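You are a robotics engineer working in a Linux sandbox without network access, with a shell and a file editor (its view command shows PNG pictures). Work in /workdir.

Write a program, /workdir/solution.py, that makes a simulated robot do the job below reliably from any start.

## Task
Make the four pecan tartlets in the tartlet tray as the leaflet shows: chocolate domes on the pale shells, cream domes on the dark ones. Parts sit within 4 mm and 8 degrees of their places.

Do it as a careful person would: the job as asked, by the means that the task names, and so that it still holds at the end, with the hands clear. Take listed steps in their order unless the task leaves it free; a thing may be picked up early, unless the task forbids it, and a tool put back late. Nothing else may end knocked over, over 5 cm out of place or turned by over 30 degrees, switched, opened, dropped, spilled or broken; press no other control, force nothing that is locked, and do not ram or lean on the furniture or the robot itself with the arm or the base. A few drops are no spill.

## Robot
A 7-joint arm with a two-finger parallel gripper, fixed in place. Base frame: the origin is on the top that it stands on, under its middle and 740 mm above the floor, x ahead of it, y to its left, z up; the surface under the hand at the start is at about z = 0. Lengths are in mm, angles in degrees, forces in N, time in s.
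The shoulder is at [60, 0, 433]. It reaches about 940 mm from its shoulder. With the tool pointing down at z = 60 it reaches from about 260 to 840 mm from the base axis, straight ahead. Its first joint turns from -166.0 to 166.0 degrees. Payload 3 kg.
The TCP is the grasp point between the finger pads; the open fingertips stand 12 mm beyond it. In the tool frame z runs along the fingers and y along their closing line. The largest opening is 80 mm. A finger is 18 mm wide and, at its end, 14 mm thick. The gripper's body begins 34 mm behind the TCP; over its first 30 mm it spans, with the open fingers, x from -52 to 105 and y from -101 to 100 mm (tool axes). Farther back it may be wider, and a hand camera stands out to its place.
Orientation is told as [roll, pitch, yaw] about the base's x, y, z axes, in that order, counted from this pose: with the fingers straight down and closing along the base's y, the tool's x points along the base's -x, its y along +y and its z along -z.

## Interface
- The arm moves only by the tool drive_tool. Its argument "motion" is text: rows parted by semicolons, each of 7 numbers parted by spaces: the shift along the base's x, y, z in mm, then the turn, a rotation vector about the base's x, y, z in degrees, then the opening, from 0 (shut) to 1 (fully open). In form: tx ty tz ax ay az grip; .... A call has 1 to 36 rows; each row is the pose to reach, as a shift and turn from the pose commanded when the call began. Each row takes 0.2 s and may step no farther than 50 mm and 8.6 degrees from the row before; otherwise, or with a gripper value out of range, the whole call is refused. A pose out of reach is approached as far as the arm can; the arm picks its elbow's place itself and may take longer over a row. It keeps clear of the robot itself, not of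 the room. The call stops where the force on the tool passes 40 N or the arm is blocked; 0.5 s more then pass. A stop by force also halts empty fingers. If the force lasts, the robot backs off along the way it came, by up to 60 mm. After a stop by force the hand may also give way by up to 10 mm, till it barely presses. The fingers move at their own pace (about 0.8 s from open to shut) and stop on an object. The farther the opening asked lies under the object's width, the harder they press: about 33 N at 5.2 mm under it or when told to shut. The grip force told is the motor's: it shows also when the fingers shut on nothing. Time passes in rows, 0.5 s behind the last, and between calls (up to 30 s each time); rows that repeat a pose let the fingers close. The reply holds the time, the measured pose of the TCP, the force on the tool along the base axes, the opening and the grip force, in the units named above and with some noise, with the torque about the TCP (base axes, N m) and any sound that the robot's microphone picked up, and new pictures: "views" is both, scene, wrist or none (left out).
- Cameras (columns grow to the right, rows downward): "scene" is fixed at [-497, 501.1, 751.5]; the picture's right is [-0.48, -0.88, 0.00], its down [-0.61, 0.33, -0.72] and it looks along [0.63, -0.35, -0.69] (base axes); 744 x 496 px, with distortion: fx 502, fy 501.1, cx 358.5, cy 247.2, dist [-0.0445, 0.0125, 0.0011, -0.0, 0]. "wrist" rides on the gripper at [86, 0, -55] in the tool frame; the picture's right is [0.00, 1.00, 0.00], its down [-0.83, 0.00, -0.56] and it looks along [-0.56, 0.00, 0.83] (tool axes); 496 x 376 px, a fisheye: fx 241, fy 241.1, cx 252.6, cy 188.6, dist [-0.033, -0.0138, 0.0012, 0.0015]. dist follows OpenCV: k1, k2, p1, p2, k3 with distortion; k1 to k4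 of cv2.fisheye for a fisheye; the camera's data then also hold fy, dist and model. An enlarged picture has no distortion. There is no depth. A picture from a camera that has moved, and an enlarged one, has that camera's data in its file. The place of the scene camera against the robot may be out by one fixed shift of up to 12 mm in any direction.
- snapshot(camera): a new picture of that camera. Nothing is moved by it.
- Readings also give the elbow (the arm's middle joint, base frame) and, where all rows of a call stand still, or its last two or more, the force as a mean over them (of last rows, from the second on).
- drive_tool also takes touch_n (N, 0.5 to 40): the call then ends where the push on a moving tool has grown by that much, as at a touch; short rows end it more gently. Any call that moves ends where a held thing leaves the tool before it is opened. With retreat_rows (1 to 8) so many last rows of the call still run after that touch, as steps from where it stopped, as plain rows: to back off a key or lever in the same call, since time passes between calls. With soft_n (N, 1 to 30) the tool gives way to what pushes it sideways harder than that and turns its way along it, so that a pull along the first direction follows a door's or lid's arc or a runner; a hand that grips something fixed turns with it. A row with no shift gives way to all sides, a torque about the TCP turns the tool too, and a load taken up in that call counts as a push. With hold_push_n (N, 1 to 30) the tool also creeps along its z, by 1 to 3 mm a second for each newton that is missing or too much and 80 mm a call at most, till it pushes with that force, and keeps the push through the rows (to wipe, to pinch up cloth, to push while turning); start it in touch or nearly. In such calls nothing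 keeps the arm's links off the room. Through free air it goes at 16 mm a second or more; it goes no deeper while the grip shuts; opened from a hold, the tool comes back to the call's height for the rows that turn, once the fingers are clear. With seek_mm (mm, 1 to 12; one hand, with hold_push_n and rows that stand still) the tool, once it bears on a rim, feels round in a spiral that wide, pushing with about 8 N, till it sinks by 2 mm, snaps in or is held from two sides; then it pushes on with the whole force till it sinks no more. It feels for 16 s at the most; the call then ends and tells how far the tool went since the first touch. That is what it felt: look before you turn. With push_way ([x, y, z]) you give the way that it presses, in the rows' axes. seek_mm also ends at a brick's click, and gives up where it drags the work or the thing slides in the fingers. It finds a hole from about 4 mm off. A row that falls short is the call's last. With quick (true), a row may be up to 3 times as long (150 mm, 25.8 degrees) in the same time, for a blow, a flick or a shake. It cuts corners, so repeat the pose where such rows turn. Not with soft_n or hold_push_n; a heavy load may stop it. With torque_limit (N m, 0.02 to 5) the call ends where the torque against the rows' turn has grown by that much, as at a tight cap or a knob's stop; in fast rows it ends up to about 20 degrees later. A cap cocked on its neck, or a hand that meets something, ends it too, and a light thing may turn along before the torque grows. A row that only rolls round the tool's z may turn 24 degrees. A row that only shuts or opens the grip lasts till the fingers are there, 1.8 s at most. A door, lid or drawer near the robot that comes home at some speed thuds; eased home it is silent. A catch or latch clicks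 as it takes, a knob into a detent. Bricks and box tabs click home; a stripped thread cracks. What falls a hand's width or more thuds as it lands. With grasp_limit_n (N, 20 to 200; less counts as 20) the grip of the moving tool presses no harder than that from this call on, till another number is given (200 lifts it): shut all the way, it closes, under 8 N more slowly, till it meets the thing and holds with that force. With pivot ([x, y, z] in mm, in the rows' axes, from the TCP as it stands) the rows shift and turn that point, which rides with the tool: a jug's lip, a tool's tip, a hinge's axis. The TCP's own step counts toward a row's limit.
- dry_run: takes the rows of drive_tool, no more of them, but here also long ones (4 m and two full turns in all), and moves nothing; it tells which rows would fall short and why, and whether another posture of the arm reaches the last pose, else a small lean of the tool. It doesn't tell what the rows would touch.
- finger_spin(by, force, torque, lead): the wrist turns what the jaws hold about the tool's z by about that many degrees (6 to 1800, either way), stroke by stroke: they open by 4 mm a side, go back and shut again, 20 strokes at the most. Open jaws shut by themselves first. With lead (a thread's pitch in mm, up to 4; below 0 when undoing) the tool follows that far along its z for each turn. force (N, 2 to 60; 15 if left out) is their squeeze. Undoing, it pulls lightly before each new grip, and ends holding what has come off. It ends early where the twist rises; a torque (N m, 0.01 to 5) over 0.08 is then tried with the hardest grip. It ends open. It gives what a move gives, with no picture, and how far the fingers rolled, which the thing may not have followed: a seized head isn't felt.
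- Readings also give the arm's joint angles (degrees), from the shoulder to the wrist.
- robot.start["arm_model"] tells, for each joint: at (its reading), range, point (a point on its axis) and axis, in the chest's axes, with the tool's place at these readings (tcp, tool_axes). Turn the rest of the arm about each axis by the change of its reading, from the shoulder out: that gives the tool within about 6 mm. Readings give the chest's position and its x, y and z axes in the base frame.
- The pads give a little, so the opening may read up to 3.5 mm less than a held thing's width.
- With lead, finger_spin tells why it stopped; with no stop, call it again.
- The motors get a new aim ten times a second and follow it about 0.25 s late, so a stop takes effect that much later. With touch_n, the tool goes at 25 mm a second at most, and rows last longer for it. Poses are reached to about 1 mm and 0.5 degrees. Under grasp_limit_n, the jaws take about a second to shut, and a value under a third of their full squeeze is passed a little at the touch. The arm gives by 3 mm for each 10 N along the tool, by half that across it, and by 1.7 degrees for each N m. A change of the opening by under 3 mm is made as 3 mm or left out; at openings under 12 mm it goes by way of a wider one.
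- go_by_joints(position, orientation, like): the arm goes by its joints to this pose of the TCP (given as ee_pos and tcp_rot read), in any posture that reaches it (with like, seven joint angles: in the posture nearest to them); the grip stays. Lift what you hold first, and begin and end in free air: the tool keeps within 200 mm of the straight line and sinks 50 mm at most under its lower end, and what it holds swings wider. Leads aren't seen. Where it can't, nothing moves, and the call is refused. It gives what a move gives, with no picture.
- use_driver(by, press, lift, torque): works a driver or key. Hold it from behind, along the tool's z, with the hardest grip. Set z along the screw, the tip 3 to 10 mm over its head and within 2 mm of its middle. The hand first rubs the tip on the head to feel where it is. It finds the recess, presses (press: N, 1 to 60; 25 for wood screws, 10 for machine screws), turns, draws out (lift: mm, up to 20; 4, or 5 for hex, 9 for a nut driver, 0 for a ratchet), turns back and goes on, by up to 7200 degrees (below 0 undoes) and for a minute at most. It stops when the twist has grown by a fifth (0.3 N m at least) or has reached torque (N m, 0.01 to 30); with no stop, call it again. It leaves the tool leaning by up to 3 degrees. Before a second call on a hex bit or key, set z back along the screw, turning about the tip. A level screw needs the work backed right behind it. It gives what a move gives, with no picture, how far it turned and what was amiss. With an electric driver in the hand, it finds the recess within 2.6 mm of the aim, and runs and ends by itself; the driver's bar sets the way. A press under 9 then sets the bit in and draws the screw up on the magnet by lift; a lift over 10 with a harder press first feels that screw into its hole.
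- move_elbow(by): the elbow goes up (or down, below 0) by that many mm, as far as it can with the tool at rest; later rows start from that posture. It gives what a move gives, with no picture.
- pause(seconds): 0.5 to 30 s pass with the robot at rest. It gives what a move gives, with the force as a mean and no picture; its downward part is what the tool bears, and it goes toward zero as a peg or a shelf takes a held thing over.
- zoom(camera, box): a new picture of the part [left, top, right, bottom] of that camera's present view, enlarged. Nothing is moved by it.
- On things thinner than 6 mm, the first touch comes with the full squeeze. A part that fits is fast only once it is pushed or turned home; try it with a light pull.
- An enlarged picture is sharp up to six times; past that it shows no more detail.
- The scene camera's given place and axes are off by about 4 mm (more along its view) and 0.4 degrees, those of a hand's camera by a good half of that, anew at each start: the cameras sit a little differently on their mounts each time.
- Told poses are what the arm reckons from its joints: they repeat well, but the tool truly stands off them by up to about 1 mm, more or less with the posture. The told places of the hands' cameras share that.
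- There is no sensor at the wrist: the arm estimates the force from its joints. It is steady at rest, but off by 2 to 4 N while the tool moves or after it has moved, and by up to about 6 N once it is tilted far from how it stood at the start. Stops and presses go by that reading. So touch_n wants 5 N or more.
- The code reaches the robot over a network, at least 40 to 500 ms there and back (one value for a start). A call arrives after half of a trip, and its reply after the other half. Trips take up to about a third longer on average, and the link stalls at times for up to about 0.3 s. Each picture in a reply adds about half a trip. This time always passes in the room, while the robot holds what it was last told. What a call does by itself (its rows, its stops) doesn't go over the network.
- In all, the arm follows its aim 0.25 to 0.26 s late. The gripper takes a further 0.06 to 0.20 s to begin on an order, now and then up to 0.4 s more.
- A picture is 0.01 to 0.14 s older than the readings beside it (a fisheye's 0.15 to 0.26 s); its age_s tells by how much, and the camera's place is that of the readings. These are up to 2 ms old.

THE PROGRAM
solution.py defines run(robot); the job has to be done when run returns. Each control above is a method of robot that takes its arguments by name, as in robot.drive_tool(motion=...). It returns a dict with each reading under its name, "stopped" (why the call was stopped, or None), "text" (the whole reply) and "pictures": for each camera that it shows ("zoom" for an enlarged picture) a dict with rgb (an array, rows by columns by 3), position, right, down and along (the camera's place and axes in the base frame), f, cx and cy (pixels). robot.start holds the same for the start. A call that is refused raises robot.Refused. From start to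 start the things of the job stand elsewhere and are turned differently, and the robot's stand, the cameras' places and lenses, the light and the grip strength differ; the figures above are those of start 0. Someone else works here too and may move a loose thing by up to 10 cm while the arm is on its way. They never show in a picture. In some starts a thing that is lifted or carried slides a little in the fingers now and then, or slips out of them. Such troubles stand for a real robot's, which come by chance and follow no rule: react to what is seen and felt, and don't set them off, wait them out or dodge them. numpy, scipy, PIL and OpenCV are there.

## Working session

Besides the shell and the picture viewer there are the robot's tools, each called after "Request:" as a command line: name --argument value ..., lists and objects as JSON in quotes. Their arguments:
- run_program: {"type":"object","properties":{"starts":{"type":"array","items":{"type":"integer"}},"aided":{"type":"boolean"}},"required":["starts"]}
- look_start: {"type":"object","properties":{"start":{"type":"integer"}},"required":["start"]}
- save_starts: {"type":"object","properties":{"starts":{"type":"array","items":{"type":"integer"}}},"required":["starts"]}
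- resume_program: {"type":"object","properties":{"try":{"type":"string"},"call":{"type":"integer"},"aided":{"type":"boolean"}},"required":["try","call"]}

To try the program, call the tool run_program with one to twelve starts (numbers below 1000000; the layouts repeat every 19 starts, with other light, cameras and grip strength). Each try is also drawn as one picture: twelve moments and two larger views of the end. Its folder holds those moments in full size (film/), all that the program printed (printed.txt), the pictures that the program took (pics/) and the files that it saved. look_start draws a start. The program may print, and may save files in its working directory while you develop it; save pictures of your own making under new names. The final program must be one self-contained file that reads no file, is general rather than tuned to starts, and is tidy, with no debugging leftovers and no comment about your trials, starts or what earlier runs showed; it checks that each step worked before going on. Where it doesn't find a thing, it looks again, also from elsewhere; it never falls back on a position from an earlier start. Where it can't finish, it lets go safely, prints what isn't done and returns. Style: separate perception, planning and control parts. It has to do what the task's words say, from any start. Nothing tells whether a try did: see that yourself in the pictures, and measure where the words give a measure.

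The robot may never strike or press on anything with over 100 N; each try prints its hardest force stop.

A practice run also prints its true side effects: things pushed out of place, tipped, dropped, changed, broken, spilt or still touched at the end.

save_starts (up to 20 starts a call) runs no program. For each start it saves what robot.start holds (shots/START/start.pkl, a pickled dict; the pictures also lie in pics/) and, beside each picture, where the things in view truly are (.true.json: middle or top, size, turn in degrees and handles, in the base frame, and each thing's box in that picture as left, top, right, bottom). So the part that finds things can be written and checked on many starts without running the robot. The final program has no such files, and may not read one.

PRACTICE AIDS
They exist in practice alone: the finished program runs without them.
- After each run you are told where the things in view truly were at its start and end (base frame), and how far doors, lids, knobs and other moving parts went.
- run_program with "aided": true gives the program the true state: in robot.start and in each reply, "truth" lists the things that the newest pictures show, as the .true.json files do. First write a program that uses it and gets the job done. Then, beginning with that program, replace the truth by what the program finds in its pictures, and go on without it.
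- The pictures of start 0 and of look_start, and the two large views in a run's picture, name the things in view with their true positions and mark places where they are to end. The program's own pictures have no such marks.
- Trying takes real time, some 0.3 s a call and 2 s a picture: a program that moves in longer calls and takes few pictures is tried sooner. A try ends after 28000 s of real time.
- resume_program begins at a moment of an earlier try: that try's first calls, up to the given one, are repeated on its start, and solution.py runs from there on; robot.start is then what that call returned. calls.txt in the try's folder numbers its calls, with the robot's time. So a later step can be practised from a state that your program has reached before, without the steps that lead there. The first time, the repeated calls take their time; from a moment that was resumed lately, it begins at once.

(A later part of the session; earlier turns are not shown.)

```bash
cd /workdir; cat runs/024*/log.txt
```

```text
lim20 from80 57.4:80.1,59.8 57.2:80.1,57.0 57.0:80.1,57.0 56.8:80.1,57.0 56.6:80.1,57.0 56.4:80.1,56.0 56.2:80.1,56.0 56.0:80.1,56.0 55.8:80.1,57.0 55.6:80.1,56.0 55.4:80.1,54.9 55.2:80.1,54.9 55.0:80.1,56.3
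from61 57.4:61.6,57.4 57.2:61.6,57.4 57.0:61.6,57.4 56.8:61.6,56.3 56.6:61.6,56.3 56.4:61.6,57.4 56.2:61.6,57.4 56.0:61.6,57.4 55.8:61.6,57.4 55.6:61.6,54.6 55.4:61.6,54.6 55.2:61.6,54.6 55.0:61.6,54.9
same 56.4:60.9,56.0 56.4:60.9,56.0 56.4:60.9,56.0 56.4:60.9,56.0 56.4:60.9,56.0 56.4:60.9,56.0 56.4:60.9,56.0 56.4:60.9,56.0 56.4:60.9,56.0 56.4:60.9,56.0
lim25 from80 57.4:79.8,57.0 57.2:79.8,57.0 57.0:79.8,57.0 56.8:80.1,57.0 56.6:80.1,57.0 56.4:80.1,56.3 56.2:80.1,56.0 56.0:80.1,56.0 55.8:80.1,56.0 55.6:80.1,54.9 55.4:80.1,54.9 55.2:80.1,55.3 55.0:80.1,54.9
from61 57.4:60.9,57.7 57.2:60.9,57.0 57.0:60.9,57.0 56.8:60.9,57.0 56.6:60.9,57.0 56.4:60.9,56.0 56.2:60.9,56.0 56.0:60.9,56.0 55.8:60.9,56.0 55.6:60.9,56.0 55.4:60.9,56.0 55.2:60.9,54.9 55.0:60.9,54.9
same 56.4:60.9,56.0 56.4:60.9,56.0 56.4:60.9,56.0 56.4:60.9,56.0 56.4:60.9,56.0 56.4:60.9,56.0 56.4:60.9,56.0 56.4:60.9,56.0 56.4:60.9,56.0 56.4:60.9,56.0
lim33 from80 57.4:79.8,59.1 57.2:80.1,57.4 57.0:80.1,57.4 56.8:80.1,57.4 56.6:80.1,56.0 56.4:80.1,56.0 56.2:80.1,56.7 56.0:79.8,55.6 55.8:79.8,56.0 55.6:80.1,56.0 55.4:80.1,54.9 55.2:80.1,55.3 55.0:80.1,54.6
from61 57.4:60.5,57.7 57.2:60.5,57.7 57.0:60.5,56.7 56.8:60.5,56.7 56.6:60.5,56.7 56.4:60.5,56.7 56.2:60.5,56.7 56.0:60.5,55.6 55.8:60.5,55.6 55.6:60.5,55.6 55.4:60.5,55.6 55.2:60.5,55.6 55.0:60.5,54.6
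same 56.4:60.5,56.7 56.4:60.5,56.7 56.4:60.5,56.7 56.4:60.5,56.7 56.4:60.5,56.7 56.4:60.5,56.7 56.4:60.5,56.7 56.4:60.5,56.7 56.4:60.5,56.7 56.4:60.5,56.7
```

```bash
cd /workdir; cat > solution.py <<'E'
import numpy as np
def run(robot):
    out=[]
    def go(x):
        return robot.drive_tool(motion='0 0 0 0 0 0 %.5f'%(x/80))
    def grid(near):
        s=go(near)['gripper_width']
        for hop,step in ((4,.1),(0,.05)):
            r=go(s+hop+.5)['gripper_width']
            s+=step if r<s+hop+.5 else -step
        return s
    for top,n in ((56.9,12),(56.3,22),(55.9,16),(55.5,12)):
        o=[]
        for k in range(n):
            s=grid(61);s-=np.ceil(s-top)
            r=go(s+.38);o.append('%.2f>%.1f/%.1f'%(s,r['gripper_width'],r['grip_force']))
        out.append(' '.join(o))
    open('log.txt','w').write('\n'.join(out))
E
```

```text
(no output)
```

Request:
resume_program --try "020_start20" --call 36

```text
start 20: the program ran to its end; ended at 319 s after 248 calls; force stops 0; side effects: tl shell2 is still touched; picture: runs/025_start20/film.png
truly, at the start (base frame, mm): tartlet tray middle [328.0, 4.0, 8.0], turned -130.0 degrees; plain tartlet shell middle [641.0, 268.0, 16.0], turned 43.0 degrees; pecan filling disc middle [808.0, 275.0, 8.0], turned -112.0 degrees; chocolate dome middle [77.0, -459.0, 12.0], turned 165.0 degrees; pecan half middle [153.0, -146.0, 19.0], turned -129.0 degrees; cocoa tartlet shell middle [349.0, 249.0, 10.0], turned 0.0 degrees; pecan filling disc middle [416.0, 353.0, 8.0], turned -152.0 degrees; bourbon cream dome middle [279.0, -237.0, 12.0], turned 28.0 degrees; pecan half middle [102.0, -201.0, 19.0], turned -137.0 degrees; cocoa tartlet shell middle [477.0, 115.0, 16.0], turned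 -104.0 degrees; pecan filling disc middle [579.0, -13.0, 8.0], turned -148.0 degrees; bourbon cream dome middle [216.0, -297.0, 13.0], turned 92.0 degrees; plain tartlet shell middle [536.0, 224.0, 16.0], turned 38.0 degrees; pecan filling disc middle [600.0, 173.0, 14.0], turned 171.0 degrees; chocolate dome middle [95.0, -341.0, 15.0], turned 57.0 degrees; pecan half middle [1.0, -311.0, 19.0], turned -137.0 degrees
truly, at the end (base frame, mm): tartlet tray middle [328.0, 4.0, 8.0], turned -130.0 degrees; plain tartlet shell middle [641.0, 268.0, 16.0], turned 43.0 degrees; pecan filling disc middle [808.0, 275.0, 8.0], turned -112.0 degrees; pecan half middle [153.0, -146.0, 19.0], turned -129.0 degrees; cocoa tartlet shell middle [349.0, 249.0, 10.0], turned 0.0 degrees; pecan filling disc middle [416.0, 353.0, 8.0], turned -152.0 degrees; cocoa tartlet shell middle [476.0, 116.0, 16.0], turned -104.0 degrees; pecan filling disc middle [579.0, -13.0, 8.0], turned -148.0 degrees; plain tartlet shell middle [536.0, 224.0, 16.0], turned 38.0 degrees; pecan filling disc middle [600.0, 173.0, 14.0], turned 171.0 degrees; shell board middle [559.0, 191.0, 3.0], turned -135.0 degrees; leaflet middle [592.0, -232.0, 133.0], turned -138.0 degrees
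```

```bash
cd /workdir; cat runs/025*/log.txt
```

```text
55.95>56.3/1.4 56.35>56.7/0.9 56.55>56.7/0.9 56.65>57.0/0.6 56.85>57.0/0.1 56.85>57.0/0.2 55.95>56.3/1.8 56.35>56.3/1.4 56.55>56.7/0.5 56.65>56.7/0.4 56.85>57.0/0.4 56.85>57.0/0.3
55.95>56.3/1.6 55.35>56.0/3.0 55.95>56.3/1.6 55.35>56.0/2.7 55.85>56.3/2.0 55.35>56.0/2.9 55.85>56.3/1.3 55.35>56.0/2.6 55.85>56.3/2.1 55.35>56.0/2.3 55.85>56.3/1.5 55.35>56.0/2.8 55.85>56.3/1.5 55.35>56.0/2.4 55.85>56.3/1.2 55.35>56.0/3.4 55.95>56.3/1.4 55.35>56.0/2.9 55.95>56.3/2.1 55.35>56.0/2.3 55.85>56.3/1.9 55.35>56.0/2.7
55.85>56.3/1.4 55.35>56.0/2.6 55.85>56.3/2.1 55.35>56.0/2.8 55.85>56.3/1.5 55.35>56.0/2.6 55.85>56.3/1.9 55.35>56.0/2.4 55.85>56.3/1.7 55.35>56.0/2.5 55.85>56.3/1.4 55.35>56.0/2.4 55.85>56.3/1.5 55.35>56.0/2.3 55.85>56.3/1.6 55.35>56.0/3.1
54.85>55.6/3.0 54.65>55.6/3.9 54.55>55.6/4.2 54.55>55.6/3.7 54.55>55.6/4.1 54.55>55.6/4.4 54.55>55.6/4.9 54.55>55.6/4.1 54.55>55.6/4.3 54.55>55.6/4.1 54.55>55.6/4.4 54.55>55.6/4.2
```

```bash
cd /workdir; f(){ awk -F'[][]' -v a=$2 -v b=$3 '$2>=a && $2<=b' runs/$1/log.txt | grep -v "== grasps" | cut -c1-175; }; f 020_start4 124 135;  f 020_start4 256 300; echo; f 020_start3 85 100; f 020_start3 125 139;f 020_start3 234 253; f 020_start3 301 317; echo; f 020_start6 432 526 | grep -v REFUSED
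```

```text
[124] watch_load 1 sup 0.93/0.93 at [361.3 -92.4  42.6] tilt 1.6 d 0.7/1.3 err [ 1.1 -0.5  1.1] T 1  F0.9
[125] tray sup 0.97 share 0.62 [367.2 -35.1  -0.4] 44.4
[134] tray sup 1.00 share 0.77 [368.  -35.8  -0.5] 44.4
[135] inspect 2 sup 0.87/0.89 at [358.7 -90.3   7.6] tilt 1.0 d 0.5/1.0 err [ 0.7 -0.1  0.1] T 0  off [0.3 1.7 0.1]  pale shell (-45, -34) 
[256] watch_load 1 sup 0.99/0.99 at [457.3 278.3  41.5] tilt 0.1 d 0.1/0.1 err [1.3 0.3 0. ] T 0  F0.8
[256] seatings [359.7 -91.8  11.5] 195 [ -8  27  -5 157   0   7 -13] cost 0.9
[261] watch_load 1 sup 0.89/0.89 at [359.6 -91.7  41. ] tilt 0.3 d 0.1/0.1 err [0.6 0.3 0.5] T 0  F1.1
[262] tray sup 0.98 share 0.21 [368.3 -35.8  -0.1] 44.5
[271] tray sup 1.00 share 0.51 [367.9 -36.   -0.4] 44.4
[272] inspect 2 sup 0.86/1.00 at [361.2 -91.8  13.6] tilt 7.7 d 2.5/7.7 err [ 1.3 -0.4  2.1] T 0  off [ 0.8 -0.2  2.1]  filling disc (-45, -34) 
[272] PRINT a filling disc sits 0.8 mm and 8 degrees off its place
[276] locate 1 sup 1.00/1.00 at [361.4 -91.9  13.3] tilt 9.0 d 0.4/1.6 err [ 1.5 -0.3  1.7] T 0  
[279] locate 2 sup 0.87/0.72 at [361.3 -92.3  12.8] tilt 9.7 d 0.6/1.1 err [ 1.3 -0.5  1.2] T 0  
[281] locate 3 sup 0.77/0.52 at [361.3 -92.4  12.8] tilt 10.5 d 0.2/1.1 err [ 1.3 -0.5  1.2] T 0  
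[284] GRIP True 47.1>51.2/28.7
[286] watch_load 1 sup 0.66/0.66 at [361.7 -91.6  45.5] tilt 7.4 d 1.4/15.4 err [ 4.6 -0.2 -0.1] T 0  F18.6
[286] seatings [359.6 -91.8  11.5] 227 [-30  29   2 161 -20  -7 -34] cost 1.2
[289] watch_load 1 sup 0.72/0.72 at [359.3 -92.6  45.2] tilt 5.6 d 1.1/5.6 err [ 3.3  2.6 -0.4] T 8  F14.7
[290] tray sup 1.00 share 0.27 [368.8 -35.4  -0.4] 44.4
[299] tray sup 1.00 share 0.50 [368.  -36.1  -0.4] 44.4
[300] inspect 2 sup 0.78/0.73 at [359.7 -92.5  15.5] tilt 1.1 d 4.4/1.1 err [0.9 0.4 1. ] T 0  off [-0.4 -0.6  4. ]  filling disc (-45, -34) 

[89] watch_load 1 sup 0.93/0.93 at [203.7 188.4  41.5] tilt 1.0 d 0.4/1.0 err [-0.2 -0.5 -0. ] T 2  F2.0
[90] tray sup 1.00 share 0.26 [231.9 140.5  -0.4] -95.1
[129] watch_load 1 sup 0.94/0.94 at [285.6  92.8  42. ] tilt 0.4 d 0.7/0.5 err [-0.3 -0.2  0.5] T 1  F1.1
[130] tray sup 0.95 share 0.32 [232.2 141.   -0.9] -95.2
[234] watch_load 1 sup 1.00/1.00 at [345.9 459.5  41. ] tilt 0.9 d 0.7/0.9 err [ 0.   1.6 -0.5] T 0  F0.7
[234] seatings [204.  188.3  11.5] 56 [   6   32   20  160  -67   11 -110] cost 1.5
[240] watch_load 1 sup 0.96/0.96 at [203.6 189.1  42. ] tilt 0.4 d 0.3/0.4 err [-1.4 -0.8  0.5] T 1  F0.4
[241] tray sup 0.95 share 0.08 [232.9 140.5   0.2] -95.0
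[252] tray sup 0.95 share 0.50 [233.6 141.6  -1.3] -95.1
[253] inspect 2 sup 0.79/0.98 at [203.2 189.   12.8] tilt 11.0 d 1.5/11.0 err [0.3 1.4 1.1] T 0  off [-1.  -0.5  1.1]  filling disc (-45, -34) 
[253] PRINT a filling disc sits 1.1 mm and 11 degrees off its place
[301] watch_load 1 sup 0.97/0.97 at [  4.5 408.4  40.2] tilt 0.7 d 0.9/0.7 err [-1.5  0.5 -0.3] T 0  F4.5
[301] seatings [285.4  91.8  11.5] 139 [  13   30   -9  159  -80   -4 -104] cost 1.5
[305] watch_load 1 sup 0.91/0.91 at [284.9  92.8  40.6] tilt 1.1 d 0.4/1.0 err [-2.  -0.3 -0.9] T 1  F3.8
[306] tray sup 0.85 share 0.16 [233.6 141.4  -0.8] -95.5
[316] tray sup 1.00 share 0.55 [234.2 141.3  -1.3] -95.1
[317] inspect 2 sup 0.83/1.00 at [284.8  92.   12.8] tilt 11.7 d 1.5/11.7 err [0.8 1.2 1.2] T 0  off [-1.7 -0.3  1.2]  filling disc (45, 56) 
[317] PRINT a filling disc sits 1.7 mm and 12 degrees off its place

[432] tray sup 1.00 share 0.54 [272.3 225.1  -0.7] -88.7
[433] inspect 1 sup 1.00/1.00 at [328.  271.4  27.2] tilt 0.4 d 2.9/0.4 err [0.  3.5 1.2] T 0  off [-0.2  0.8  1.2]  cream dome (-45, 56) 
[437] locate 1 sup 1.00/1.00 at [191.3   1.8  14. ] tilt 0.5 d 1.1/4.5 err [ 2.3 -0.3  0. ] T 0 dyaw -0.0 
[451] locate 2 sup 1.00/1.00 at [191.4   2.2  16.1] tilt 0.5 d 2.2/0.5 err [2.4 0.2 2.1] T 0 dyaw -0.2 
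[453] locate 3 sup 1.00/1.00 at [191.1   2.3  15.7] tilt 0.6 d 1.7/0.6 err [2.2 0.3 1.7] T 0 dyaw -0.1 
[455] GRIP True 29.0>30.5/6.4
[457] watch_load 1 sup 0.99/0.99 at [190.1   1.6  42.1] tilt 1.4 d 0.8/1.7 err [1.  0.5 1.1] T 0 dyaw -1.0 F6.2
[457] seatings [239.3 179.3  44. ] 9 [  36   23    8  161   43   18 -181] cost 1.4
[470] watch_load 1 sup 1.00/1.00 at [238.7 180.   63. ] tilt 1.0 d 0.5/1.8 err [ 0.7 -0.  -0. ] T 1 dyaw -2.4 F7.2
[471] tray sup 1.00 share 0.24 [270.1 223.4   0.3] -88.8
[480] tray sup 0.98 share 0.66 [273.3 223.8  -0.8] -88.7
[481] inspect 1 sup 1.00/1.00 at [236.8 180.1  43.9] tilt 1.2 d 2.4/2.8 err [ 1.8  2.2 -0.1] T 0 dyaw -0.6 off [-2.2 -3.5 -0.1] yaw 2.1 pecan half (45, -34) 
[481] PRINT a pecan half sits 4.1 mm and 2 degrees off its place
[485] locate 1 sup 1.00/1.00 at [236.8 180.   44. ] tilt 1.6 d 0.2/0.5 err [1.7 2.1 0. ] T 0 dyaw -0.6 
[488] locate 2 sup 1.00/1.00 at [236.9 178.9  43.3] tilt 2.4 d 1.3/2.4 err [ 1.7  1.  -0.7] T 0 dyaw -0.7 
[490] locate 3 sup 1.00/1.00 at [236.8 178.7  43.3] tilt 2.7 d 0.2/2.7 err [ 1.7  0.8 -0.7] T 0 dyaw -0.7 
[492] GRIP True 29.0>30.4/8.4
[494] watch_load 1 sup 0.98/0.98 at [237.1 178.9  60.8] tilt 0.7 d 0.3/0.9 err [ 1.2  0.9 -1.2] T 1 dyaw -0.2 F7.4
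[494] seatings [240.3 178.1  44. ] 7 [ 15  28  15 152  20  37  10] cost 0.9
[497] watch_load 1 sup 0.81/0.81 at [240.4 178.4  62.7] tilt 0.7 d 0.2/0.5 err [ 1.5  0.4 -1.3] T 1 dyaw 0.6 F7.7
[498] tray sup 1.00 share 0.39 [272.9 222.1  -1. ] -88.7
[506] tray sup 1.00 share 0.64 [273.6 222.8  -0.9] -88.7
[507] inspect 1 sup 1.00/1.00 at [240.4 177.2  44. ] tilt 0.6 d 1.3/0.6 err [ 1.5  1.2 -0. ] T 0 dyaw 0.1 off [-0.1 -0.1 -0. ] yaw -0.2 pecan half (45, -34) 
[511] locate 1 sup 1.00/1.00 at [189.5 -73.8  14.1] tilt 1.5 d 0.7/2.9 err [ 1.6 -1.8  0. ] T 0 dyaw 0.2 
[514] locate 2 sup 1.00/1.00 at [189.4 -73.   13.3] tilt 0.5 d 1.1/0.5 err [ 1.4 -1.  -0.7] T 0 dyaw 0.2 
[516] locate 3 sup 1.00/1.00 at [189.3 -72.9  13.3] tilt 0.8 d 0.7/0.8 err [ 1.2 -0.9 -0.7] T 0 dyaw 0.2 
[518] GRIP True 29.0>30.1/9.0
[520] watch_load 1 sup 1.00/1.00 at [188.7 -72.6  40.2] tilt 0.9 d 0.7/0.9 err [ 0.8 -0.6 -0.8] T 0 dyaw -0.1 F8.8
[520] seatings [238.6 267.   44. ] 6 [ 18  33  22 144  20  39  20] cost 0.9
[525] watch_load 1 sup 0.89/0.89 at [239.6 267.1  62.9] tilt 17.0 d 1.0/17.2 err [ 0.1  0.1 -0.3] T 1 dyaw 0.7 F9.2
[525] seatings [238.6 267.   44. ] 0
[525] seatings [218.4 391.2   6. ] 0
[525] seatings [345.9 487.7   6. ] 0
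[525] seatings [283. 582.   6.] 0
[525] PRINT found no place for a pecan half
[526] watch_load 1 sup 0.89/0.89 at [239.6 267.   63.2] tilt 16.8 d 0.3/0.3 err [ 0.2 -0.  -0. ] T 1 dyaw 0.7 F9.2
[526] seatings [238.6 267.   44. ] 0
[526] seatings [218.4 391.2   6. ] 0
[526] seatings [345.9 487.7   6. ] 0
[526] seatings [283. 582.   6.] 0
[526] PRINT found no place for a pecan half
```

```bash
cd /workdir; cat dev/build.sh; wc -l dev/*.py
```

```text
#!/bin/bash
cd /workdir
if [ "$1" = final ]; then cat dev/p[0-3]_*.py > solution.py; else cat dev/p[0-3]_*.py dev/wrap.py $1 > solution.py; fi
python -m py_compile solution.py
    58 dev/base.py
    35 dev/cam.py
    44 dev/kin0.py
    26 dev/kinpart.py
    37 dev/lib.py
    19 dev/mont.py
   305 dev/p0_head.py
   314 dev/p1_see.py
   386 dev/p2_plan.py
   513 dev/p3_job.py
    20 dev/plate.py
    38 dev/shapefit.py
    11 dev/sheet.py
    21 dev/t.py
    27 dev/t_pec.py
    15 dev/t_survey.py
    12 dev/tr.py
    93 dev/wrap.py
    28 dev/x_grip.py
    35 dev/x_grip2.py
    25 dev/x_grip3.py
    32 dev/x_grip4.py
  2094 total
```

```bash
cd /workdir; cat dev/p0_head.py; cat dev/p3_job.py
```

```text
"""Assemble four pecan tartlets in the tartlet tray, in the order of the leaflet.

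Lengths are in mm, angles in degrees and forces in N, in the robot's base frame.
The parts of this file: models of the things, perception, planning, control, and the job.
"""
import copy
import itertools
from dataclasses import dataclass

import cv2
import numpy as np
from scipy import ndimage
from scipy.linalg import block_diag
from scipy.spatial.transform import Rotation

# ----------------------------------------------------------------------------------------------
# Geometry and models of the things
# ----------------------------------------------------------------------------------------------

UP = np.array([0.0, 0.0, 1.0])
TOOL_DOWN = np.diag([-1.0, 1.0, -1.0])


def unit(vectors):
    return vectors / np.maximum(np.linalg.norm(vectors, axis=-1, keepdims=True), 1e-9)


def turn(axes, angles):
    return Rotation.from_euler(axes, angles, degrees=True).as_matrix()


def angle_between(a, b):
    return np.degrees(np.arccos(np.clip(np.sum(unit(a) * unit(b), axis=-1), -1, 1)))


def circle(count):
    angles = np.arange(count) * 2 * np.pi / count
    return np.stack([np.cos(angles), np.sin(angles), np.zeros(count)], axis=1)


class Pose:
    """A rigid placement: origin p and axes R (as columns)."""

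    def __init__(self, p=(0, 0, 0), R=None):
        self.p = np.array(p, float)
        self.R = np.eye(3) if R is None else np.array(R, float)

    def __matmul__(self, other):
        return Pose(self.apply(other.p), self.R @ other.R)

    def apply(self, points):
        return np.asarray(points, float) @ self.R.T + self.p

    def local(self, points):
        return (np.asarray(points, float) - self.p) @ self.R

    def inverse(self):
        return Pose(-self.p @ self.R, self.R.T)

    def shifted(self, shift):
        return Pose(self.p + shift, self.R)

    def nudged(self, step):
        """The pose after a shift step[:3] and a turn step[3:] about its own origin."""
        return Pose(self.p + step[:3], Rotation.from_rotvec(step[3:], degrees=True).as_matrix() @ self.R)

    def step_to(self, other):
        return np.r_[other.p - self.p, Rotation.from_matrix(other.R @ self.R.T).as_rotvec(degrees=True)]

    def distance(self, other):
        return float(np.linalg.norm(other.p - self.p))

    def angle(self, other):
        return float(np.linalg.norm(self.step_to(other)[3:]))

    @property
    def tilt(self):
        return float(angle_between(self.R[:, 2], UP))

    @property
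    def yaw(self):
        return float(np.degrees(np.arctan2(self.R[1, 0], self.R[0, 0])))


def upright(p, yaw=0.0):
    return Pose(p, turn("z", yaw))


class Box:
    """A block between two corners in the frame of a pose."""

    def __init__(self, low, high, pose=None):
        low, high = np.minimum(low, high), np.maximum(low, high)
        self.pose = (pose or Pose()) @ Pose((low + high) / 2)
        self.half = (high - low) / 2

    def distance(self, points):
        beyond = np.abs(self.pose.local(points)) - self.half
        return np.linalg.norm(np.maximum(beyond, 0), axis=-1) + np.minimum(beyond.max(axis=-1), 0)

    def hides(self, eye, points):
        start = self.pose.local(eye)
        way = self.pose.local(points) - start
        way = np.where(np.abs(way) < 1e-6, 1e-6, way)
        a, b = (-self.half - start) / way, (self.half - start) / way
        enter, leave = np.minimum(a, b).max(axis=-1), np.maximum(a, b).min(axis=-1)
        return (enter < leave) & (enter < 1) & (leave > 0)


class Column:
    """An upright cylinder that stands on the table."""

    def __init__(self, centre, radius, top):
        self.centre, self.radius, self.top = np.array(centre[:2], float), radius, top

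    def distance(self, points):
        side = np.linalg.norm(points[..., :2] - self.centre, axis=-1) - self.radius
        above = points[..., 2] - self.top
        return np.hypot(np.maximum(side, 0), np.maximum(above, 0)) + np.minimum(np.maximum(side, above), 0)

    def hides(self, eye, points):
        way = points - eye
        low = np.clip((self.top - eye[2]) / np.minimum(way[..., 2], -1e-6), 0, None)
        nearest = way[..., :2] @ (self.centre - eye[:2]) / np.maximum(np.sum(way[..., :2] ** 2, axis=-1), 1e-6)
        share = np.clip(nearest, np.minimum(low, 1), 1)[..., None]
        return (low < 1) & (np.linalg.norm(eye[:2] + share * way[..., :2] - self.centre, axis=-1) < self.radius)


class Solid:
    """A convex part whose origin is the middle of its underside.

    It is given by round rings (radius, height) or by blunt ovals (half length, half width, height).
    """

    def __init__(self, rings, edge, bluntness=0.0):
        self.round = len(rings[0]) == 2
        self.radius = max(ring[0] for ring in rings)
        self.half_width = max(ring[-2] for ring in rings)
        self.height = rings[-1][-1]
        self.edge = np.array(edge, float)
        section = np.sign(circle(60)) * np.abs(circle(60)) ** (1 - bluntness)
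        self.points = np.vstack([section * [ring[0], ring[-2], 0] + ring[-1] * UP for ring in rings])

    def with_edge(self, edge):
        other = copy.copy(self)
        other.edge = edge
        return other

    def outline(self, eye):
        """Points of the silhouette as seen from the eye, and the direction out of it at each."""
        along = unit(self.points.mean(axis=0) - eye)
        right = unit(np.cross(along, np.eye(3)[np.argmin(np.abs(along))]))
        plane = np.array([right, np.cross(along, right)])
        rays = self.points - eye
        flat = rays @ plane.T / (rays @ along)[:, None]
        hull = cv2.convexHull(np.float32(flat * 1000), returnPoints=False)[:, 0]
        hull = np.r_[hull, hull[0]]
        length = np.r_[0, np.cumsum(np.linalg.norm(np.diff(flat[hull], axis=0), axis=1))]
        at = np.linspace(0, length[-1], 96, endpoint=False)
        points = np.stack([np.interp(at, length, column) for column in self.points[hull].T], axis=1)
        tangents = np.roll(points, -1, axis=0) - np.roll(points, 1, axis=0)
        out = unit(np.cross(tangents, points - eye))
        out *= np.sign(np.sum(out * (points - self.points.mean(axis=0)), axis=1))[:, None]
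        return points, tangents, out, np.tile(self.edge, (len(points), 1))


class Drawing:
    """Flat convex patches, each given by its corners and by how its colour differs from that around it."""

    def __init__(self, patches, spacing):
        rows = []
        for corners, edge in patches:
            corners = np.array(corners, float)
            for a, b in zip(corners, np.roll(corners, -1, axis=0)):
                out = unit(np.cross(b - a, UP))
                out *= np.sign(out @ (a - corners.mean(axis=0)))
                shares = np.linspace(0, 1, int(np.linalg.norm(b - a) / spacing) + 2)[1:-1]
                rows += [(a + share * (b - a), b - a, out, edge) for share in shares]
        self.samples = [np.array(column, float) for column in zip(*rows)]

    def outline(self, eye):
        return self.samples


def rectangle(left, right, near, far, z=0.0):
    return [(left, near, z), (right, near, z), (right, far, z), (left, far, z)]


# Colours are (log brightness, log red over blue, log green over magenta). An edge is told by weights
# on the colour just inside less the colour just outside.
TRAY_HALF = (90.0, 101.0)
TRAY_TOP = 15.0
TRAY_COLOUR = (-0.55, -0.5, 0.15)
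WELLS = ((-45, 56), (45, 56), (-45, -34), (45, -34))


class TrayShape(Drawing):
    """The tray's top: its rim, its wells and its label, which lies along the side at -y."""

    def __init__(self):
        x, y = TRAY_HALF
        super().__init__([(rectangle(-x, x, -y, y, TRAY_TOP), (0, -1.5, 2.0)),
                          (rectangle(-80.4, 80.4, -96.5, -73.7, TRAY_TOP), (0.5, 1.0, -1.0))]
                         + [((*well, TRAY_TOP) + 27.5 * circle(26), (-1.0, 0, 0)) for well in WELLS], spacing=6)

    def outline(self, eye):
        """Without the stretches of the rim where a side of the tray shows."""
        points, _, out, _ = self.samples
        on_rim = np.any(np.abs(points[:, :2]) > np.array(TRAY_HALF) - 0.1, axis=1)
        clear = ~on_rim | (np.sum(out * (eye - points), axis=1) < 0)
        return [column[clear] for column in self.samples]


@dataclass(frozen=True, eq=False)
class Kind:
    name: str
    shape: Solid
    colour: tuple       # against the table
    grips: tuple        # (turn of the closing line from the part's y, width between the pads)
    tip_height: float   # of the fingertips over the part's underside
    hold_height: float  # of the line where the pads bear
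    seat: float         # height of the underside in the finished tartlet
    tip_limit: float    # how far over the seat the fingertips have to stay
    delicate: bool      # breaks or dents in a firm grip


SHELL_RINGS = [(23.3, 0), (28.1, 18), (28.1, 19)]
FILLING_RINGS = [(20.3, 0), (23.8, 13.5), (22.6, 15)]
DOME_RINGS = [(20.4, 0), (21.1, 1), (21.1, 9), (20.7, 11), (20.3, 13), (19, 15), (17.6, 16.5), (13, 18)]
GLOSSY_DOME_RINGS = [(radius - 0.55, height) for radius, height in DOME_RINGS]  # its rim mirrors the backdrop
PECAN_RINGS = [(13.8, 7.7, 0), (15.7, 9.7, 2), (16.3, 10, 4.5), (14.5, 9.5, 7), (11.3, 5.3, 9), (8.8, 2.4, 10)]

SHELL = dict(grips=((0, 57),), tip_height=10.5, hold_height=18, seat=7.5, tip_limit=9, delicate=True)
DOME = dict(grips=((0, 42),), tip_height=3.5, hold_height=8, seat=26, tip_limit=2)
PALE_SHELL = Kind("pale shell", Solid(SHELL_RINGS, (0, 1.0, 0)), (-0.39, 0.76, 0.10), **SHELL)
DARK_SHELL = Kind("dark shell", Solid(SHELL_RINGS, (-0.4, 1.0, -1.5)), (-1.22, 0.43, -0.09), **SHELL)
FILLING = Kind("filling disc", Solid(FILLING_RINGS, (0, 1.0, 0)), (-0.48, 0.92, 0.06),
               grips=((0, 47.3),), tip_height=10, hold_height=14, seat=11.5, tip_limit=16, delicate=True)
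CREAM_DOME = Kind("cream dome", Solid(DOME_RINGS, (0.3, 3.0, 3.0)), (0.17, 0.20, 0.04), **DOME, delicate=True)
CHOCOLATE_DOME = Kind("chocolate dome", Solid(GLOSSY_DOME_RINGS, (-0.8, 0, -2.0)), (-0.96, 0.15, -0.07),
                      **DOME, delicate=False)
PECAN = Kind("pecan half", Solid(PECAN_RINGS, (-0.3, 1.0, -1.5), bluntness=0.25), (-1.0, 0.62, -0.13),
             grips=((0, 20), (90, 33)), tip_height=0.8, hold_height=4, seat=44, tip_limit=0.8, delicate=False)
KINDS = (PALE_SHELL, DARK_SHELL, FILLING, CREAM_DOME, CHOCOLATE_DOME, PECAN)

# The leaflet's tartlets, from the bottom up, by their wells in the tray's frame; pecans lie along its x.
DARK_TARTLET = (DARK_SHELL, FILLING, CREAM_DOME, PECAN)
PALE_TARTLET = (PALE_SHELL, FILLING, CHOCOLATE_DOME, PECAN)
RECIPE = dict(zip(WELLS, (DARK_TARTLET, PALE_TARTLET, PALE_TARTLET, DARK_TARTLET)))

TRAY = TrayShape()
BOARD_TOP = 6.0
RAIL_TOP = 14.0

# The leaflet's frame lies on its sheet, in the middle of the lower edge, with y up the sheet.
LEAFLET_SLOPE = 60.0
LEAFLET_PANELS = (rectangle(80, 172, 16, 124),
                  [(-93, 42, 0), (7, 24, 0), (46, 108, 0), (-53, 125, 0)],
                  [(-194, 180, 0), (-125, 166, 0), (-103, 226, 0), (-171, 234, 0)])
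LEAFLET = Drawing([(panel, (-0.3, -1.0, 1.0)) for panel in LEAFLET_PANELS], spacing=8)

# The open fingers' dark pads, in a plane that faces the hand camera.
PAD_PLANE = Pose((0.6, 0, 1.9), turn("xz", [-56, 90]))
PAD_CORNERS = np.array([(38.8, -11, 0), (49.9, -11, 0), (54.2, 1.5, 0), (46.4, 11.1, 0), (38.3, 11.1, 0),
                        (37.2, 5, 0), (35.7, 0.5, 0), (35.9, -4.5, 0)])
PADS = Drawing([(PAD_CORNERS * [side, 1, 1], (-1.0, 0, 0)) for side in (-1, 1)], spacing=0.8)

# The robot's own stand: plate, pedestal, first link and post.
ARM_AXIS = np.array([60.0, 0.0, 0.0])
STAND = (Box((-200, -130, 70), (145, 215, 100)), Column((0, 0), 105, 70),
         Column(ARM_AXIS, 64, 480), Column((-160, 172), 32, 1500))


@dataclass(eq=False)
class Part:
    kind: Kind
    pose: Pose
    failures: int = 0

    @property
    def middle(self):
        return self.pose.apply(self.kind.shape.height / 2 * UP)

    def column(self, wider=0.0, lower=0.0):
        top = self.pose.apply(self.kind.shape.points)[:, 2].max()
        return Column(self.middle, self.kind.shape.radius + wider, top - lower)


def leaflet_blocks(pose):
    foot = upright(pose.p, pose.yaw)
    return [Box((-212, 0, -8), (212, 308, 2), pose), Box((-160, 70, 0), (160, 195, 110), foot)]


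def azimuth(point):
    return np.degrees(np.arctan2(point[..., 1] - ARM_AXIS[1], point[..., 0] - ARM_AXIS[0]))


def reach(point):
    return np.linalg.norm((point - ARM_AXIS)[..., :2], axis=-1)


def around_arm(radius, angle, z):
    return ARM_AXIS + turn("z", angle) @ [radius, 0, z]



# ----------------------------------------------------------------------------------------------
# Control
# ----------------------------------------------------------------------------------------------

class Trouble(Exception):
    """A step did not work out."""


class Arm:
    """The robot's moves and its grip."""

    ROW_TIME = 0.2
    TOUCH = 8.0
    LIGHT_HOLD = 0.9
    FINGER_STEP = 4.0  # the jaws follow no smaller change exactly

    def __init__(self, robot):
        self.robot = robot
        self.opening = FULLY_OPEN
        self.last_felt = None
        self._read(robot.start)

    def _read(self, reply):
        self.pose = Pose(reply["ee_pos"], turn("xyz", reply["tcp_rot"]) @ TOOL_DOWN)
        self.joints = np.array(reply["joint angles"], float)
        self.width, self.squeeze = reply["gripper_width"], reply["grip_force"]
        self.lost_touch = "left the tool" in (reply["stopped"] or "")
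        self.stopped = None if self.lost_touch else reply["stopped"]
        if self.squeeze > 0.35 or self.lost_touch:
            self.last_felt = self.pose.p

    def _drive(self, steps, **options):
        rows = [" ".join(f"{value:.4f}" for value in (*step, self.opening / FULLY_OPEN)) for step in steps]
        self._read(self.robot.drive_tool(motion="; ".join(rows), **options))

    def slide(self, goal, speed=80.0, feeling=False):
        """Move the tool straight to a near pose, if feeling only up to a touch. Tells how far it stays from it."""
        for _ in range(3):
            step = self.pose.step_to(goal)
            count = int(min(35, max(np.linalg.norm(step[:3]) / speed / self.ROW_TIME, np.linalg.norm(step[3:]) / 5) + 2))
            shares = (1 - np.cos(np.linspace(0, np.pi, count + 1)[1:])) / 2
            self._drive(np.outer(np.r_[shares, 1], step), **({"touch_n": self.TOUCH} if feeling else {}))
            if not self.lost_touch:
                break
        return self.pose.distance(goal)

    def swing(self, pose, joints):
        """Go to a pose by the joints. Tells whether the robot took the order."""
        orientation = Rotation.from_matrix(pose.R @ TOOL_DOWN).as_euler("xyz", degrees=True)
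        for _ in range(3):
            try:
                self._read(self.robot.go_by_joints(position=pose.p.tolist(), orientation=orientation.tolist(),
                                                   like=joints.tolist()))
< truncated lines 360-498 >
                self.arm.let_go()
            self.rise()
            self.arm.set_fingers(FULLY_OPEN)


# ----------------------------------------------------------------------------------------------
# The job
# ----------------------------------------------------------------------------------------------

class Scout:
    """Keeps what is known of the table up to date."""

    def __init__(self, mover, eyes, world):
        self.mover, self.eyes, self.world = mover, eyes, world
        self.table = None
        self.tours = itertools.cycle(SURVEY_TOURS)

    def first_survey(self):
        """Find the camera's place on the hand, the leaflet, the tray and the parts."""
        arm = self.mover.arm
        arm.slide(Pose([*arm.pose.p[:2], SURVEY_HEIGHT], arm.pose.R), speed=120)
        views, fingers = [], []
        for _ in SURVEY_TOURS:
            for _ in self.mover.tour(*next(self.tours)):
                views.append(self.eyes.wide())
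                if len(fingers) < 5:
                    fingers.append(self.eyes.of_fingers())
            self.eyes.mount = find_mount(fingers, [self.eyes.tool(view) for view in fingers])
            for view in views:
                view.camera = view.told @ self.eyes.mount
            self.table = table_colour(views)
            self.world.leaflet = find_leaflet(views, self.table)
            if self.world.leaflet is None:
                continue
            for view in views:
                view.blocks += leaflet_blocks(self.world.leaflet)
            self.world.tray = find_tray(views, self.table)
            if self.world.tray:
                self.note_parts(views, ARM_AXIS, 960)
                return
        raise Trouble("could not find the tray and the leaflet")

    def survey_again(self):
        self.note_parts([self.eyes.wide() for _ in self.mover.tour(*next(self.tours))], ARM_AXIS, 960)

    def note_parts(self, views, centre, half):
        self.world.revise(find_parts(views, self.table, centre, half), views, centre, half)

    def search_near(self, point):
        self.mover.look_at(point, 300)
        self.note_parts([self.eyes.wide()], point, 260)

    def find_tray_again(self):
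        self.mover.look_at(self.world.tray.p, 380)
        tray = find_tray([self.eyes.wide()], self.table)
        tray = tray or find_tray([self.eyes.wide() for _ in self.mover.tour(*next(self.tours))], self.table)
        if tray is None:
            raise Trouble("lost sight of the tray")
        self.world.tray = tray

    def check_tray(self):
        """The tray's place as the camera sees it from where it is now."""
        view, load = self.eyes.wide(self.world.tray.p), self.mover.load
        if load:
            side = load.part.kind.shape.radius + 3
            view.blocks.append(Box((-side, -side, 0), (side, side, 20), self.eyes.tool(view) @ load.pose))
        fit = fit_pose([view], TRAY, self.world.tray, np.array([4, 4, 3, 0.3, 0.3, 1]), spans=(8, 6, 4, 3, 2, 2))
        if fit.support < 0.55:
            self.find_tray_again()
            raise Trouble("the tray is not where it was")
        self.world.tray = upright([*fit.pose.p[:2], 0], fit.pose.yaw)

    def fit(self, part, views, shift, tilt):
        """Fit a part to close views, as it looks against what it lies on."""
        shape = part.kind.shape
        if self.world.on_tray(part.middle):
            stack = self.world.stack_at(part.middle)
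            shape = shape_against(part.kind, stack[-1].kind.colour if stack else TRAY_COLOUR)
        return fit_part(views, shape, part.pose, shift, tilt)

    def locate(self, part, views):
        """Bring a loose part's pose up to date with close views of it."""
        fit = self.fit(part, views, shift=6, tilt=10)
        if fit.latest < 0.5:
            raise Trouble(f"a {part.kind.name} is not where it was seen")
        part.pose = fit.pose
        if fit.pose.tilt < 5:
            levels = [] if self.world.on_tray(part.middle) else [0, BOARD_TOP, RAIL_TOP]
            z = next((level for level in levels if abs(level - fit.pose.p[2]) < 3), fit.pose.p[2])
            part.pose = upright([*fit.pose.p[:2], z], fit.pose.yaw)

    def inspect(self, well, part, views=()):
        """Look down on a part that should be the next layer of a well, and count it if it sits there."""
        self.mover.look_at(part.middle, 190, views)
        self.check_tray()
        view = self.eyes.of_part(part)
        view.play /= 5
        fit = self.fit(part, [*views, view], shift=3, tilt=6)
        if fit.latest < 0.5:
            self.world.loose.remove(part)
            self.search_near(part.middle)
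            raise Trouble(f"a {part.kind.name} is not on its seat")
        part.pose = fit.pose
        off = self.world.seat(well, self.world.layers[well]).inverse() @ fit.pose
        askew = 0 if part.kind.shape.round else abs((off.yaw + 90) % 180 - 90)
        shift = np.linalg.norm(off.apply(part.kind.shape.height / 2 * UP)[:2])
        if shift > 2.8 or abs(off.p[2]) > 5 or off.tilt > 7 or askew > 5:
            raise Trouble(f"a {part.kind.name} sits {shift:.1f} mm and {max(off.tilt, askew):.0f} degrees off its place")
        self.world.loose.remove(part)
        self.world.layers[well] += 1


class Handler:
    """Takes parts and sets them down."""

    def __init__(self, mover, scout):
        self.mover, self.scout = mover, scout
        self.arm, self.eyes, self.world, self.planner = mover.arm, scout.eyes, scout.world, mover.planner

    def grasps(self, part, targets):
        """Ways to take a part, for the first of the targets that any hold allows."""
        obstacles = self.world.obstacles(work_at=part.middle)
        for target in targets:
            grasps = self.planner.grasps(self.arm.joints, part, obstacles, target, self.world.obstacles(work_at=target.p))
            if grasps:
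                return grasps
        raise Trouble(f"found no way to take a {part.kind.name}")

    def pick(self, part, targets):
        """Take a part in a hold with which it can be set down on one of the targets."""
        name = part.kind.name
        self.mover.look_at(part.middle, 170)
        self.scout.note_parts([self.eyes.wide()], part.middle, 180)
        if part not in self.world.loose:
            raise Trouble(f"a {name} is not where it was seen")
        views = [self.eyes.of_part(part)]
        self.scout.locate(part, views)
        for _ in range(3):
            planned, grasps = copy.copy(part), self.grasps(part, targets)
            grasp = grasps[self.mover.travel_to_one([grasp.joints for grasp in grasps])]
            views.append(self.eyes.of_part(part))
            self.scout.locate(part, views)
            if planned.pose.distance(part.pose) < 5 and planned.pose.angle(part.pose) < 6:
                break
        else:
            raise Trouble(f"the views of a {name} do not agree")
        self.arm.opening = grasp.width + FINGER_PLAY
        goal, over = planned.pose @ grasp.hold, (part.kind.shape.height - part.kind.tip_height + 7) * UP
        if self.arm.slide(goal.shifted(part.middle - planned.middle + over)) > 3:
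            raise Trouble(f"could not come at a {name}")
        self.scout.locate(part, views + [self.eyes.of_part(part)])
        if self.arm.slide(goal.shifted(part.middle - planned.middle), speed=25, feeling=True) > 2.5:
            raise Trouble(f"the fingers met something at a {name}")
        if self.arm.stopped:
            self.arm.slide(self.arm.pose.shifted(0.8 * UP))
        if not (self.arm.grip_lightly if part.kind.delicate else self.arm.grip_firmly)(grasp.width):
            self.arm.let_go()
            raise Trouble(f"the fingers missed a {name}")
        pose = self.arm.pose.inverse() @ part.pose
        self.mover.load = Load(part, pose.shifted([0, -pose.apply(part.kind.hold_height * UP)[1], 0]), grasp.width)
        self.world.loose.remove(part)
        if part.pose.tilt < 1 and part.pose.p[2] <= BOARD_TOP:
            self.world.vacated.append(part.pose)
        self.mover.rise()
        self.watch_load()

    def watch_load(self):
        """See that the part is still in the fingers, and how it sits there now."""
        load = self.mover.load
        view = self.eyes.of_part(Part(load.part.kind, self.arm.pose @ load.pose))
        tool = self.eyes.tool(view)
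        fit = fit_part([view], load.part.kind.shape, tool @ load.pose, shift=1.5, tilt=4)
        felt = np.array_equal(self.arm.last_felt, self.arm.pose.p)
        if fit.support > (0.5 if felt else 0.7) and (felt or fit.pose.distance(tool @ load.pose) < 5):
            load.pose = tool.inverse() @ fit.pose
        elif not felt:
            self.unload(upright([*self.arm.last_felt[:2], BOARD_TOP / 2], (tool @ load.pose).yaw))
            raise Trouble(f"a {load.part.kind.name} slipped out of the fingers")

    def unload(self, pose):
        part, self.mover.load = self.mover.load.part, None
        part.pose = pose
        self.world.loose.append(part)

    def release_pose(self, target):
        """The tool's pose, near the present one, that has the load over the target."""
        load = self.mover.load
        kind, hold = load.part.kind, load.pose.inverse()
        yaw = (target.inverse() @ self.arm.pose @ load.pose).yaw
        return target @ upright(release_height(kind, hold) * UP, yaw if kind.shape.round else 180 * round(yaw / 180)) @ hold

    def carry(self, target):
        """Bring the load over a target. Tells whether its hold allows that."""
        load = self.mover.load
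        for _ in range(3):
            seatings = self.planner.seatings(self.arm.joints, target, load.part.kind, load.pose.inverse(),
                                             load.width, self.world.obstacles(work_at=target.p))
            if not seatings:
                return False
            self.mover.travel_to_one([seating.joints for seating in seatings])
            planned = self.release_pose(target)
            self.watch_load()
            if planned.distance(self.release_pose(target)) < 6 and planned.angle(self.release_pose(target)) < 7:
                break
        return True

    def set_down(self, target, leeway=4.0):
        """Lower the load on the target below it and let go."""
        goal = self.release_pose(target)
        self.arm.slide(Pose([*goal.p[:2], max(self.arm.pose.p[2], goal.p[2])], goal.R), speed=40)
        if self.arm.slide(goal, speed=20, feeling=True) > leeway:
            self.mover.rise()
            raise Trouble(f"a {self.mover.load.part.kind.name} met something over its place")
        pose = self.arm.pose @ self.mover.load.pose
        self.arm.let_go()
        self.unload(upright([*pose.p[:2], target.p[2]], pose.yaw))
        self.mover.withdraw()

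    def set_aside(self):
        """Put the load down on a spare place."""
        place = next((place for place in self.world.spare_places() if self.carry(place)), None)
        if place is None:
            raise Trouble(f"found no place for a {self.mover.load.part.kind.name}")
        self.set_down(place, leeway=10)


class Job:
    """Works through the leaflet, and goes over a step again where it did not work out."""

    TRIES_PER_LAYER = 9

    def __init__(self, robot):
        self.arm, self.world = Arm(robot), World()
        self.eyes = Eyes(robot, self.arm, self.world)
        self.mover = Mover(self.arm, self.world, Kinematics(robot.start))
        self.scout = Scout(self.mover, self.eyes, self.world)
        self.handler = Handler(self.mover, self.scout)
        self.tries = dict.fromkeys(itertools.product(WELLS, range(len(DARK_TARTLET))), 0)

    def next_well(self):
        wells = [well for well in self.world.open_wells() if self.tries[well, self.world.layers[well]] < self.TRIES_PER_LAYER]
        return wells[0] if wells else None

    def add_layer(self, well, part):
        """Bring a part onto the next seat of a well, by way of a spare place if one hold cannot do that."""
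        layer = self.world.layers[well]
        if not self.mover.load:
            self.handler.pick(part, [self.world.seat(well, layer), *self.world.spare_places()])
        if not self.handler.carry(self.world.seat(well, layer)):
            self.handler.set_aside()
            return
        self.scout.check_tray()
        self.handler.set_down(self.world.seat(well, layer))
        nested = part.kind.seat < TRAY_TOP  # may have lodged on a rim, which shows best from the side
        self.scout.inspect(well, part, [self.eyes.of_part(part)] if nested else [])

    def recover(self, part):
        """Get clear after a step has failed, and find the part again."""
        part.failures += 1
        if self.mover.load:
            self.handler.watch_load()
            return
        self.mover.withdraw()
        if not self.world.stack_at(part.middle):
            self.scout.search_near(part.middle)

    def attempt(self, step, *arguments):
        try:
            step(*arguments)
        except (Trouble, self.arm.robot.Refused) as trouble:
            print(trouble)
            return False
        return True

    def build(self):
        while well := self.next_well():
            kind = RECIPE[well][self.world.layers[well]]
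            self.tries[well, self.world.layers[well]] += 1
            load = self.mover.load
            part = load.part if load else self.world.choose(well)
            if part is None:
                self.attempt(self.scout.survey_again)
            elif part.kind is not kind:
                self.attempt(self.handler.set_aside)
            elif not self.attempt(self.add_layer, well, part) and not self.attempt(self.recover, part):
                self.attempt(self.recover, part)

    def audit(self):
        """Look once more at the top of each tartlet; what is amiss counts as loose again."""
        for well in WELLS:
            if self.world.layers[well]:
                part = self.world.stack(well)[-1]
                self.world.layers[well] -= 1
                self.world.loose.append(part)
                self.attempt(self.scout.inspect, well, part)

    def leave(self):
        """Let go of everything and take the hand clear."""
        if self.mover.load and not self.attempt(self.handler.set_aside) and self.mover.load:
            self.arm.slide(self.arm.pose.shifted(-CARRY_LEVEL * UP), speed=15, feeling=True)
            self.mover.load = None
        self.mover.withdraw()
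        if self.world.tray:
            self.mover.look_at(self.world.tray.p, 380)

    def work(self):
        if self.attempt(self.scout.first_survey):
            for _ in range(3):
                self.build()
                self.audit()
                if not self.next_well():
                    break
        self.attempt(self.leave)
        for well, count in self.world.layers.items():
            if count < len(RECIPE[well]):
                print(f"not done at the well {well}:", ", ".join(kind.name for kind in RECIPE[well][count:]))


def run(robot):
    Job(robot).work()
```

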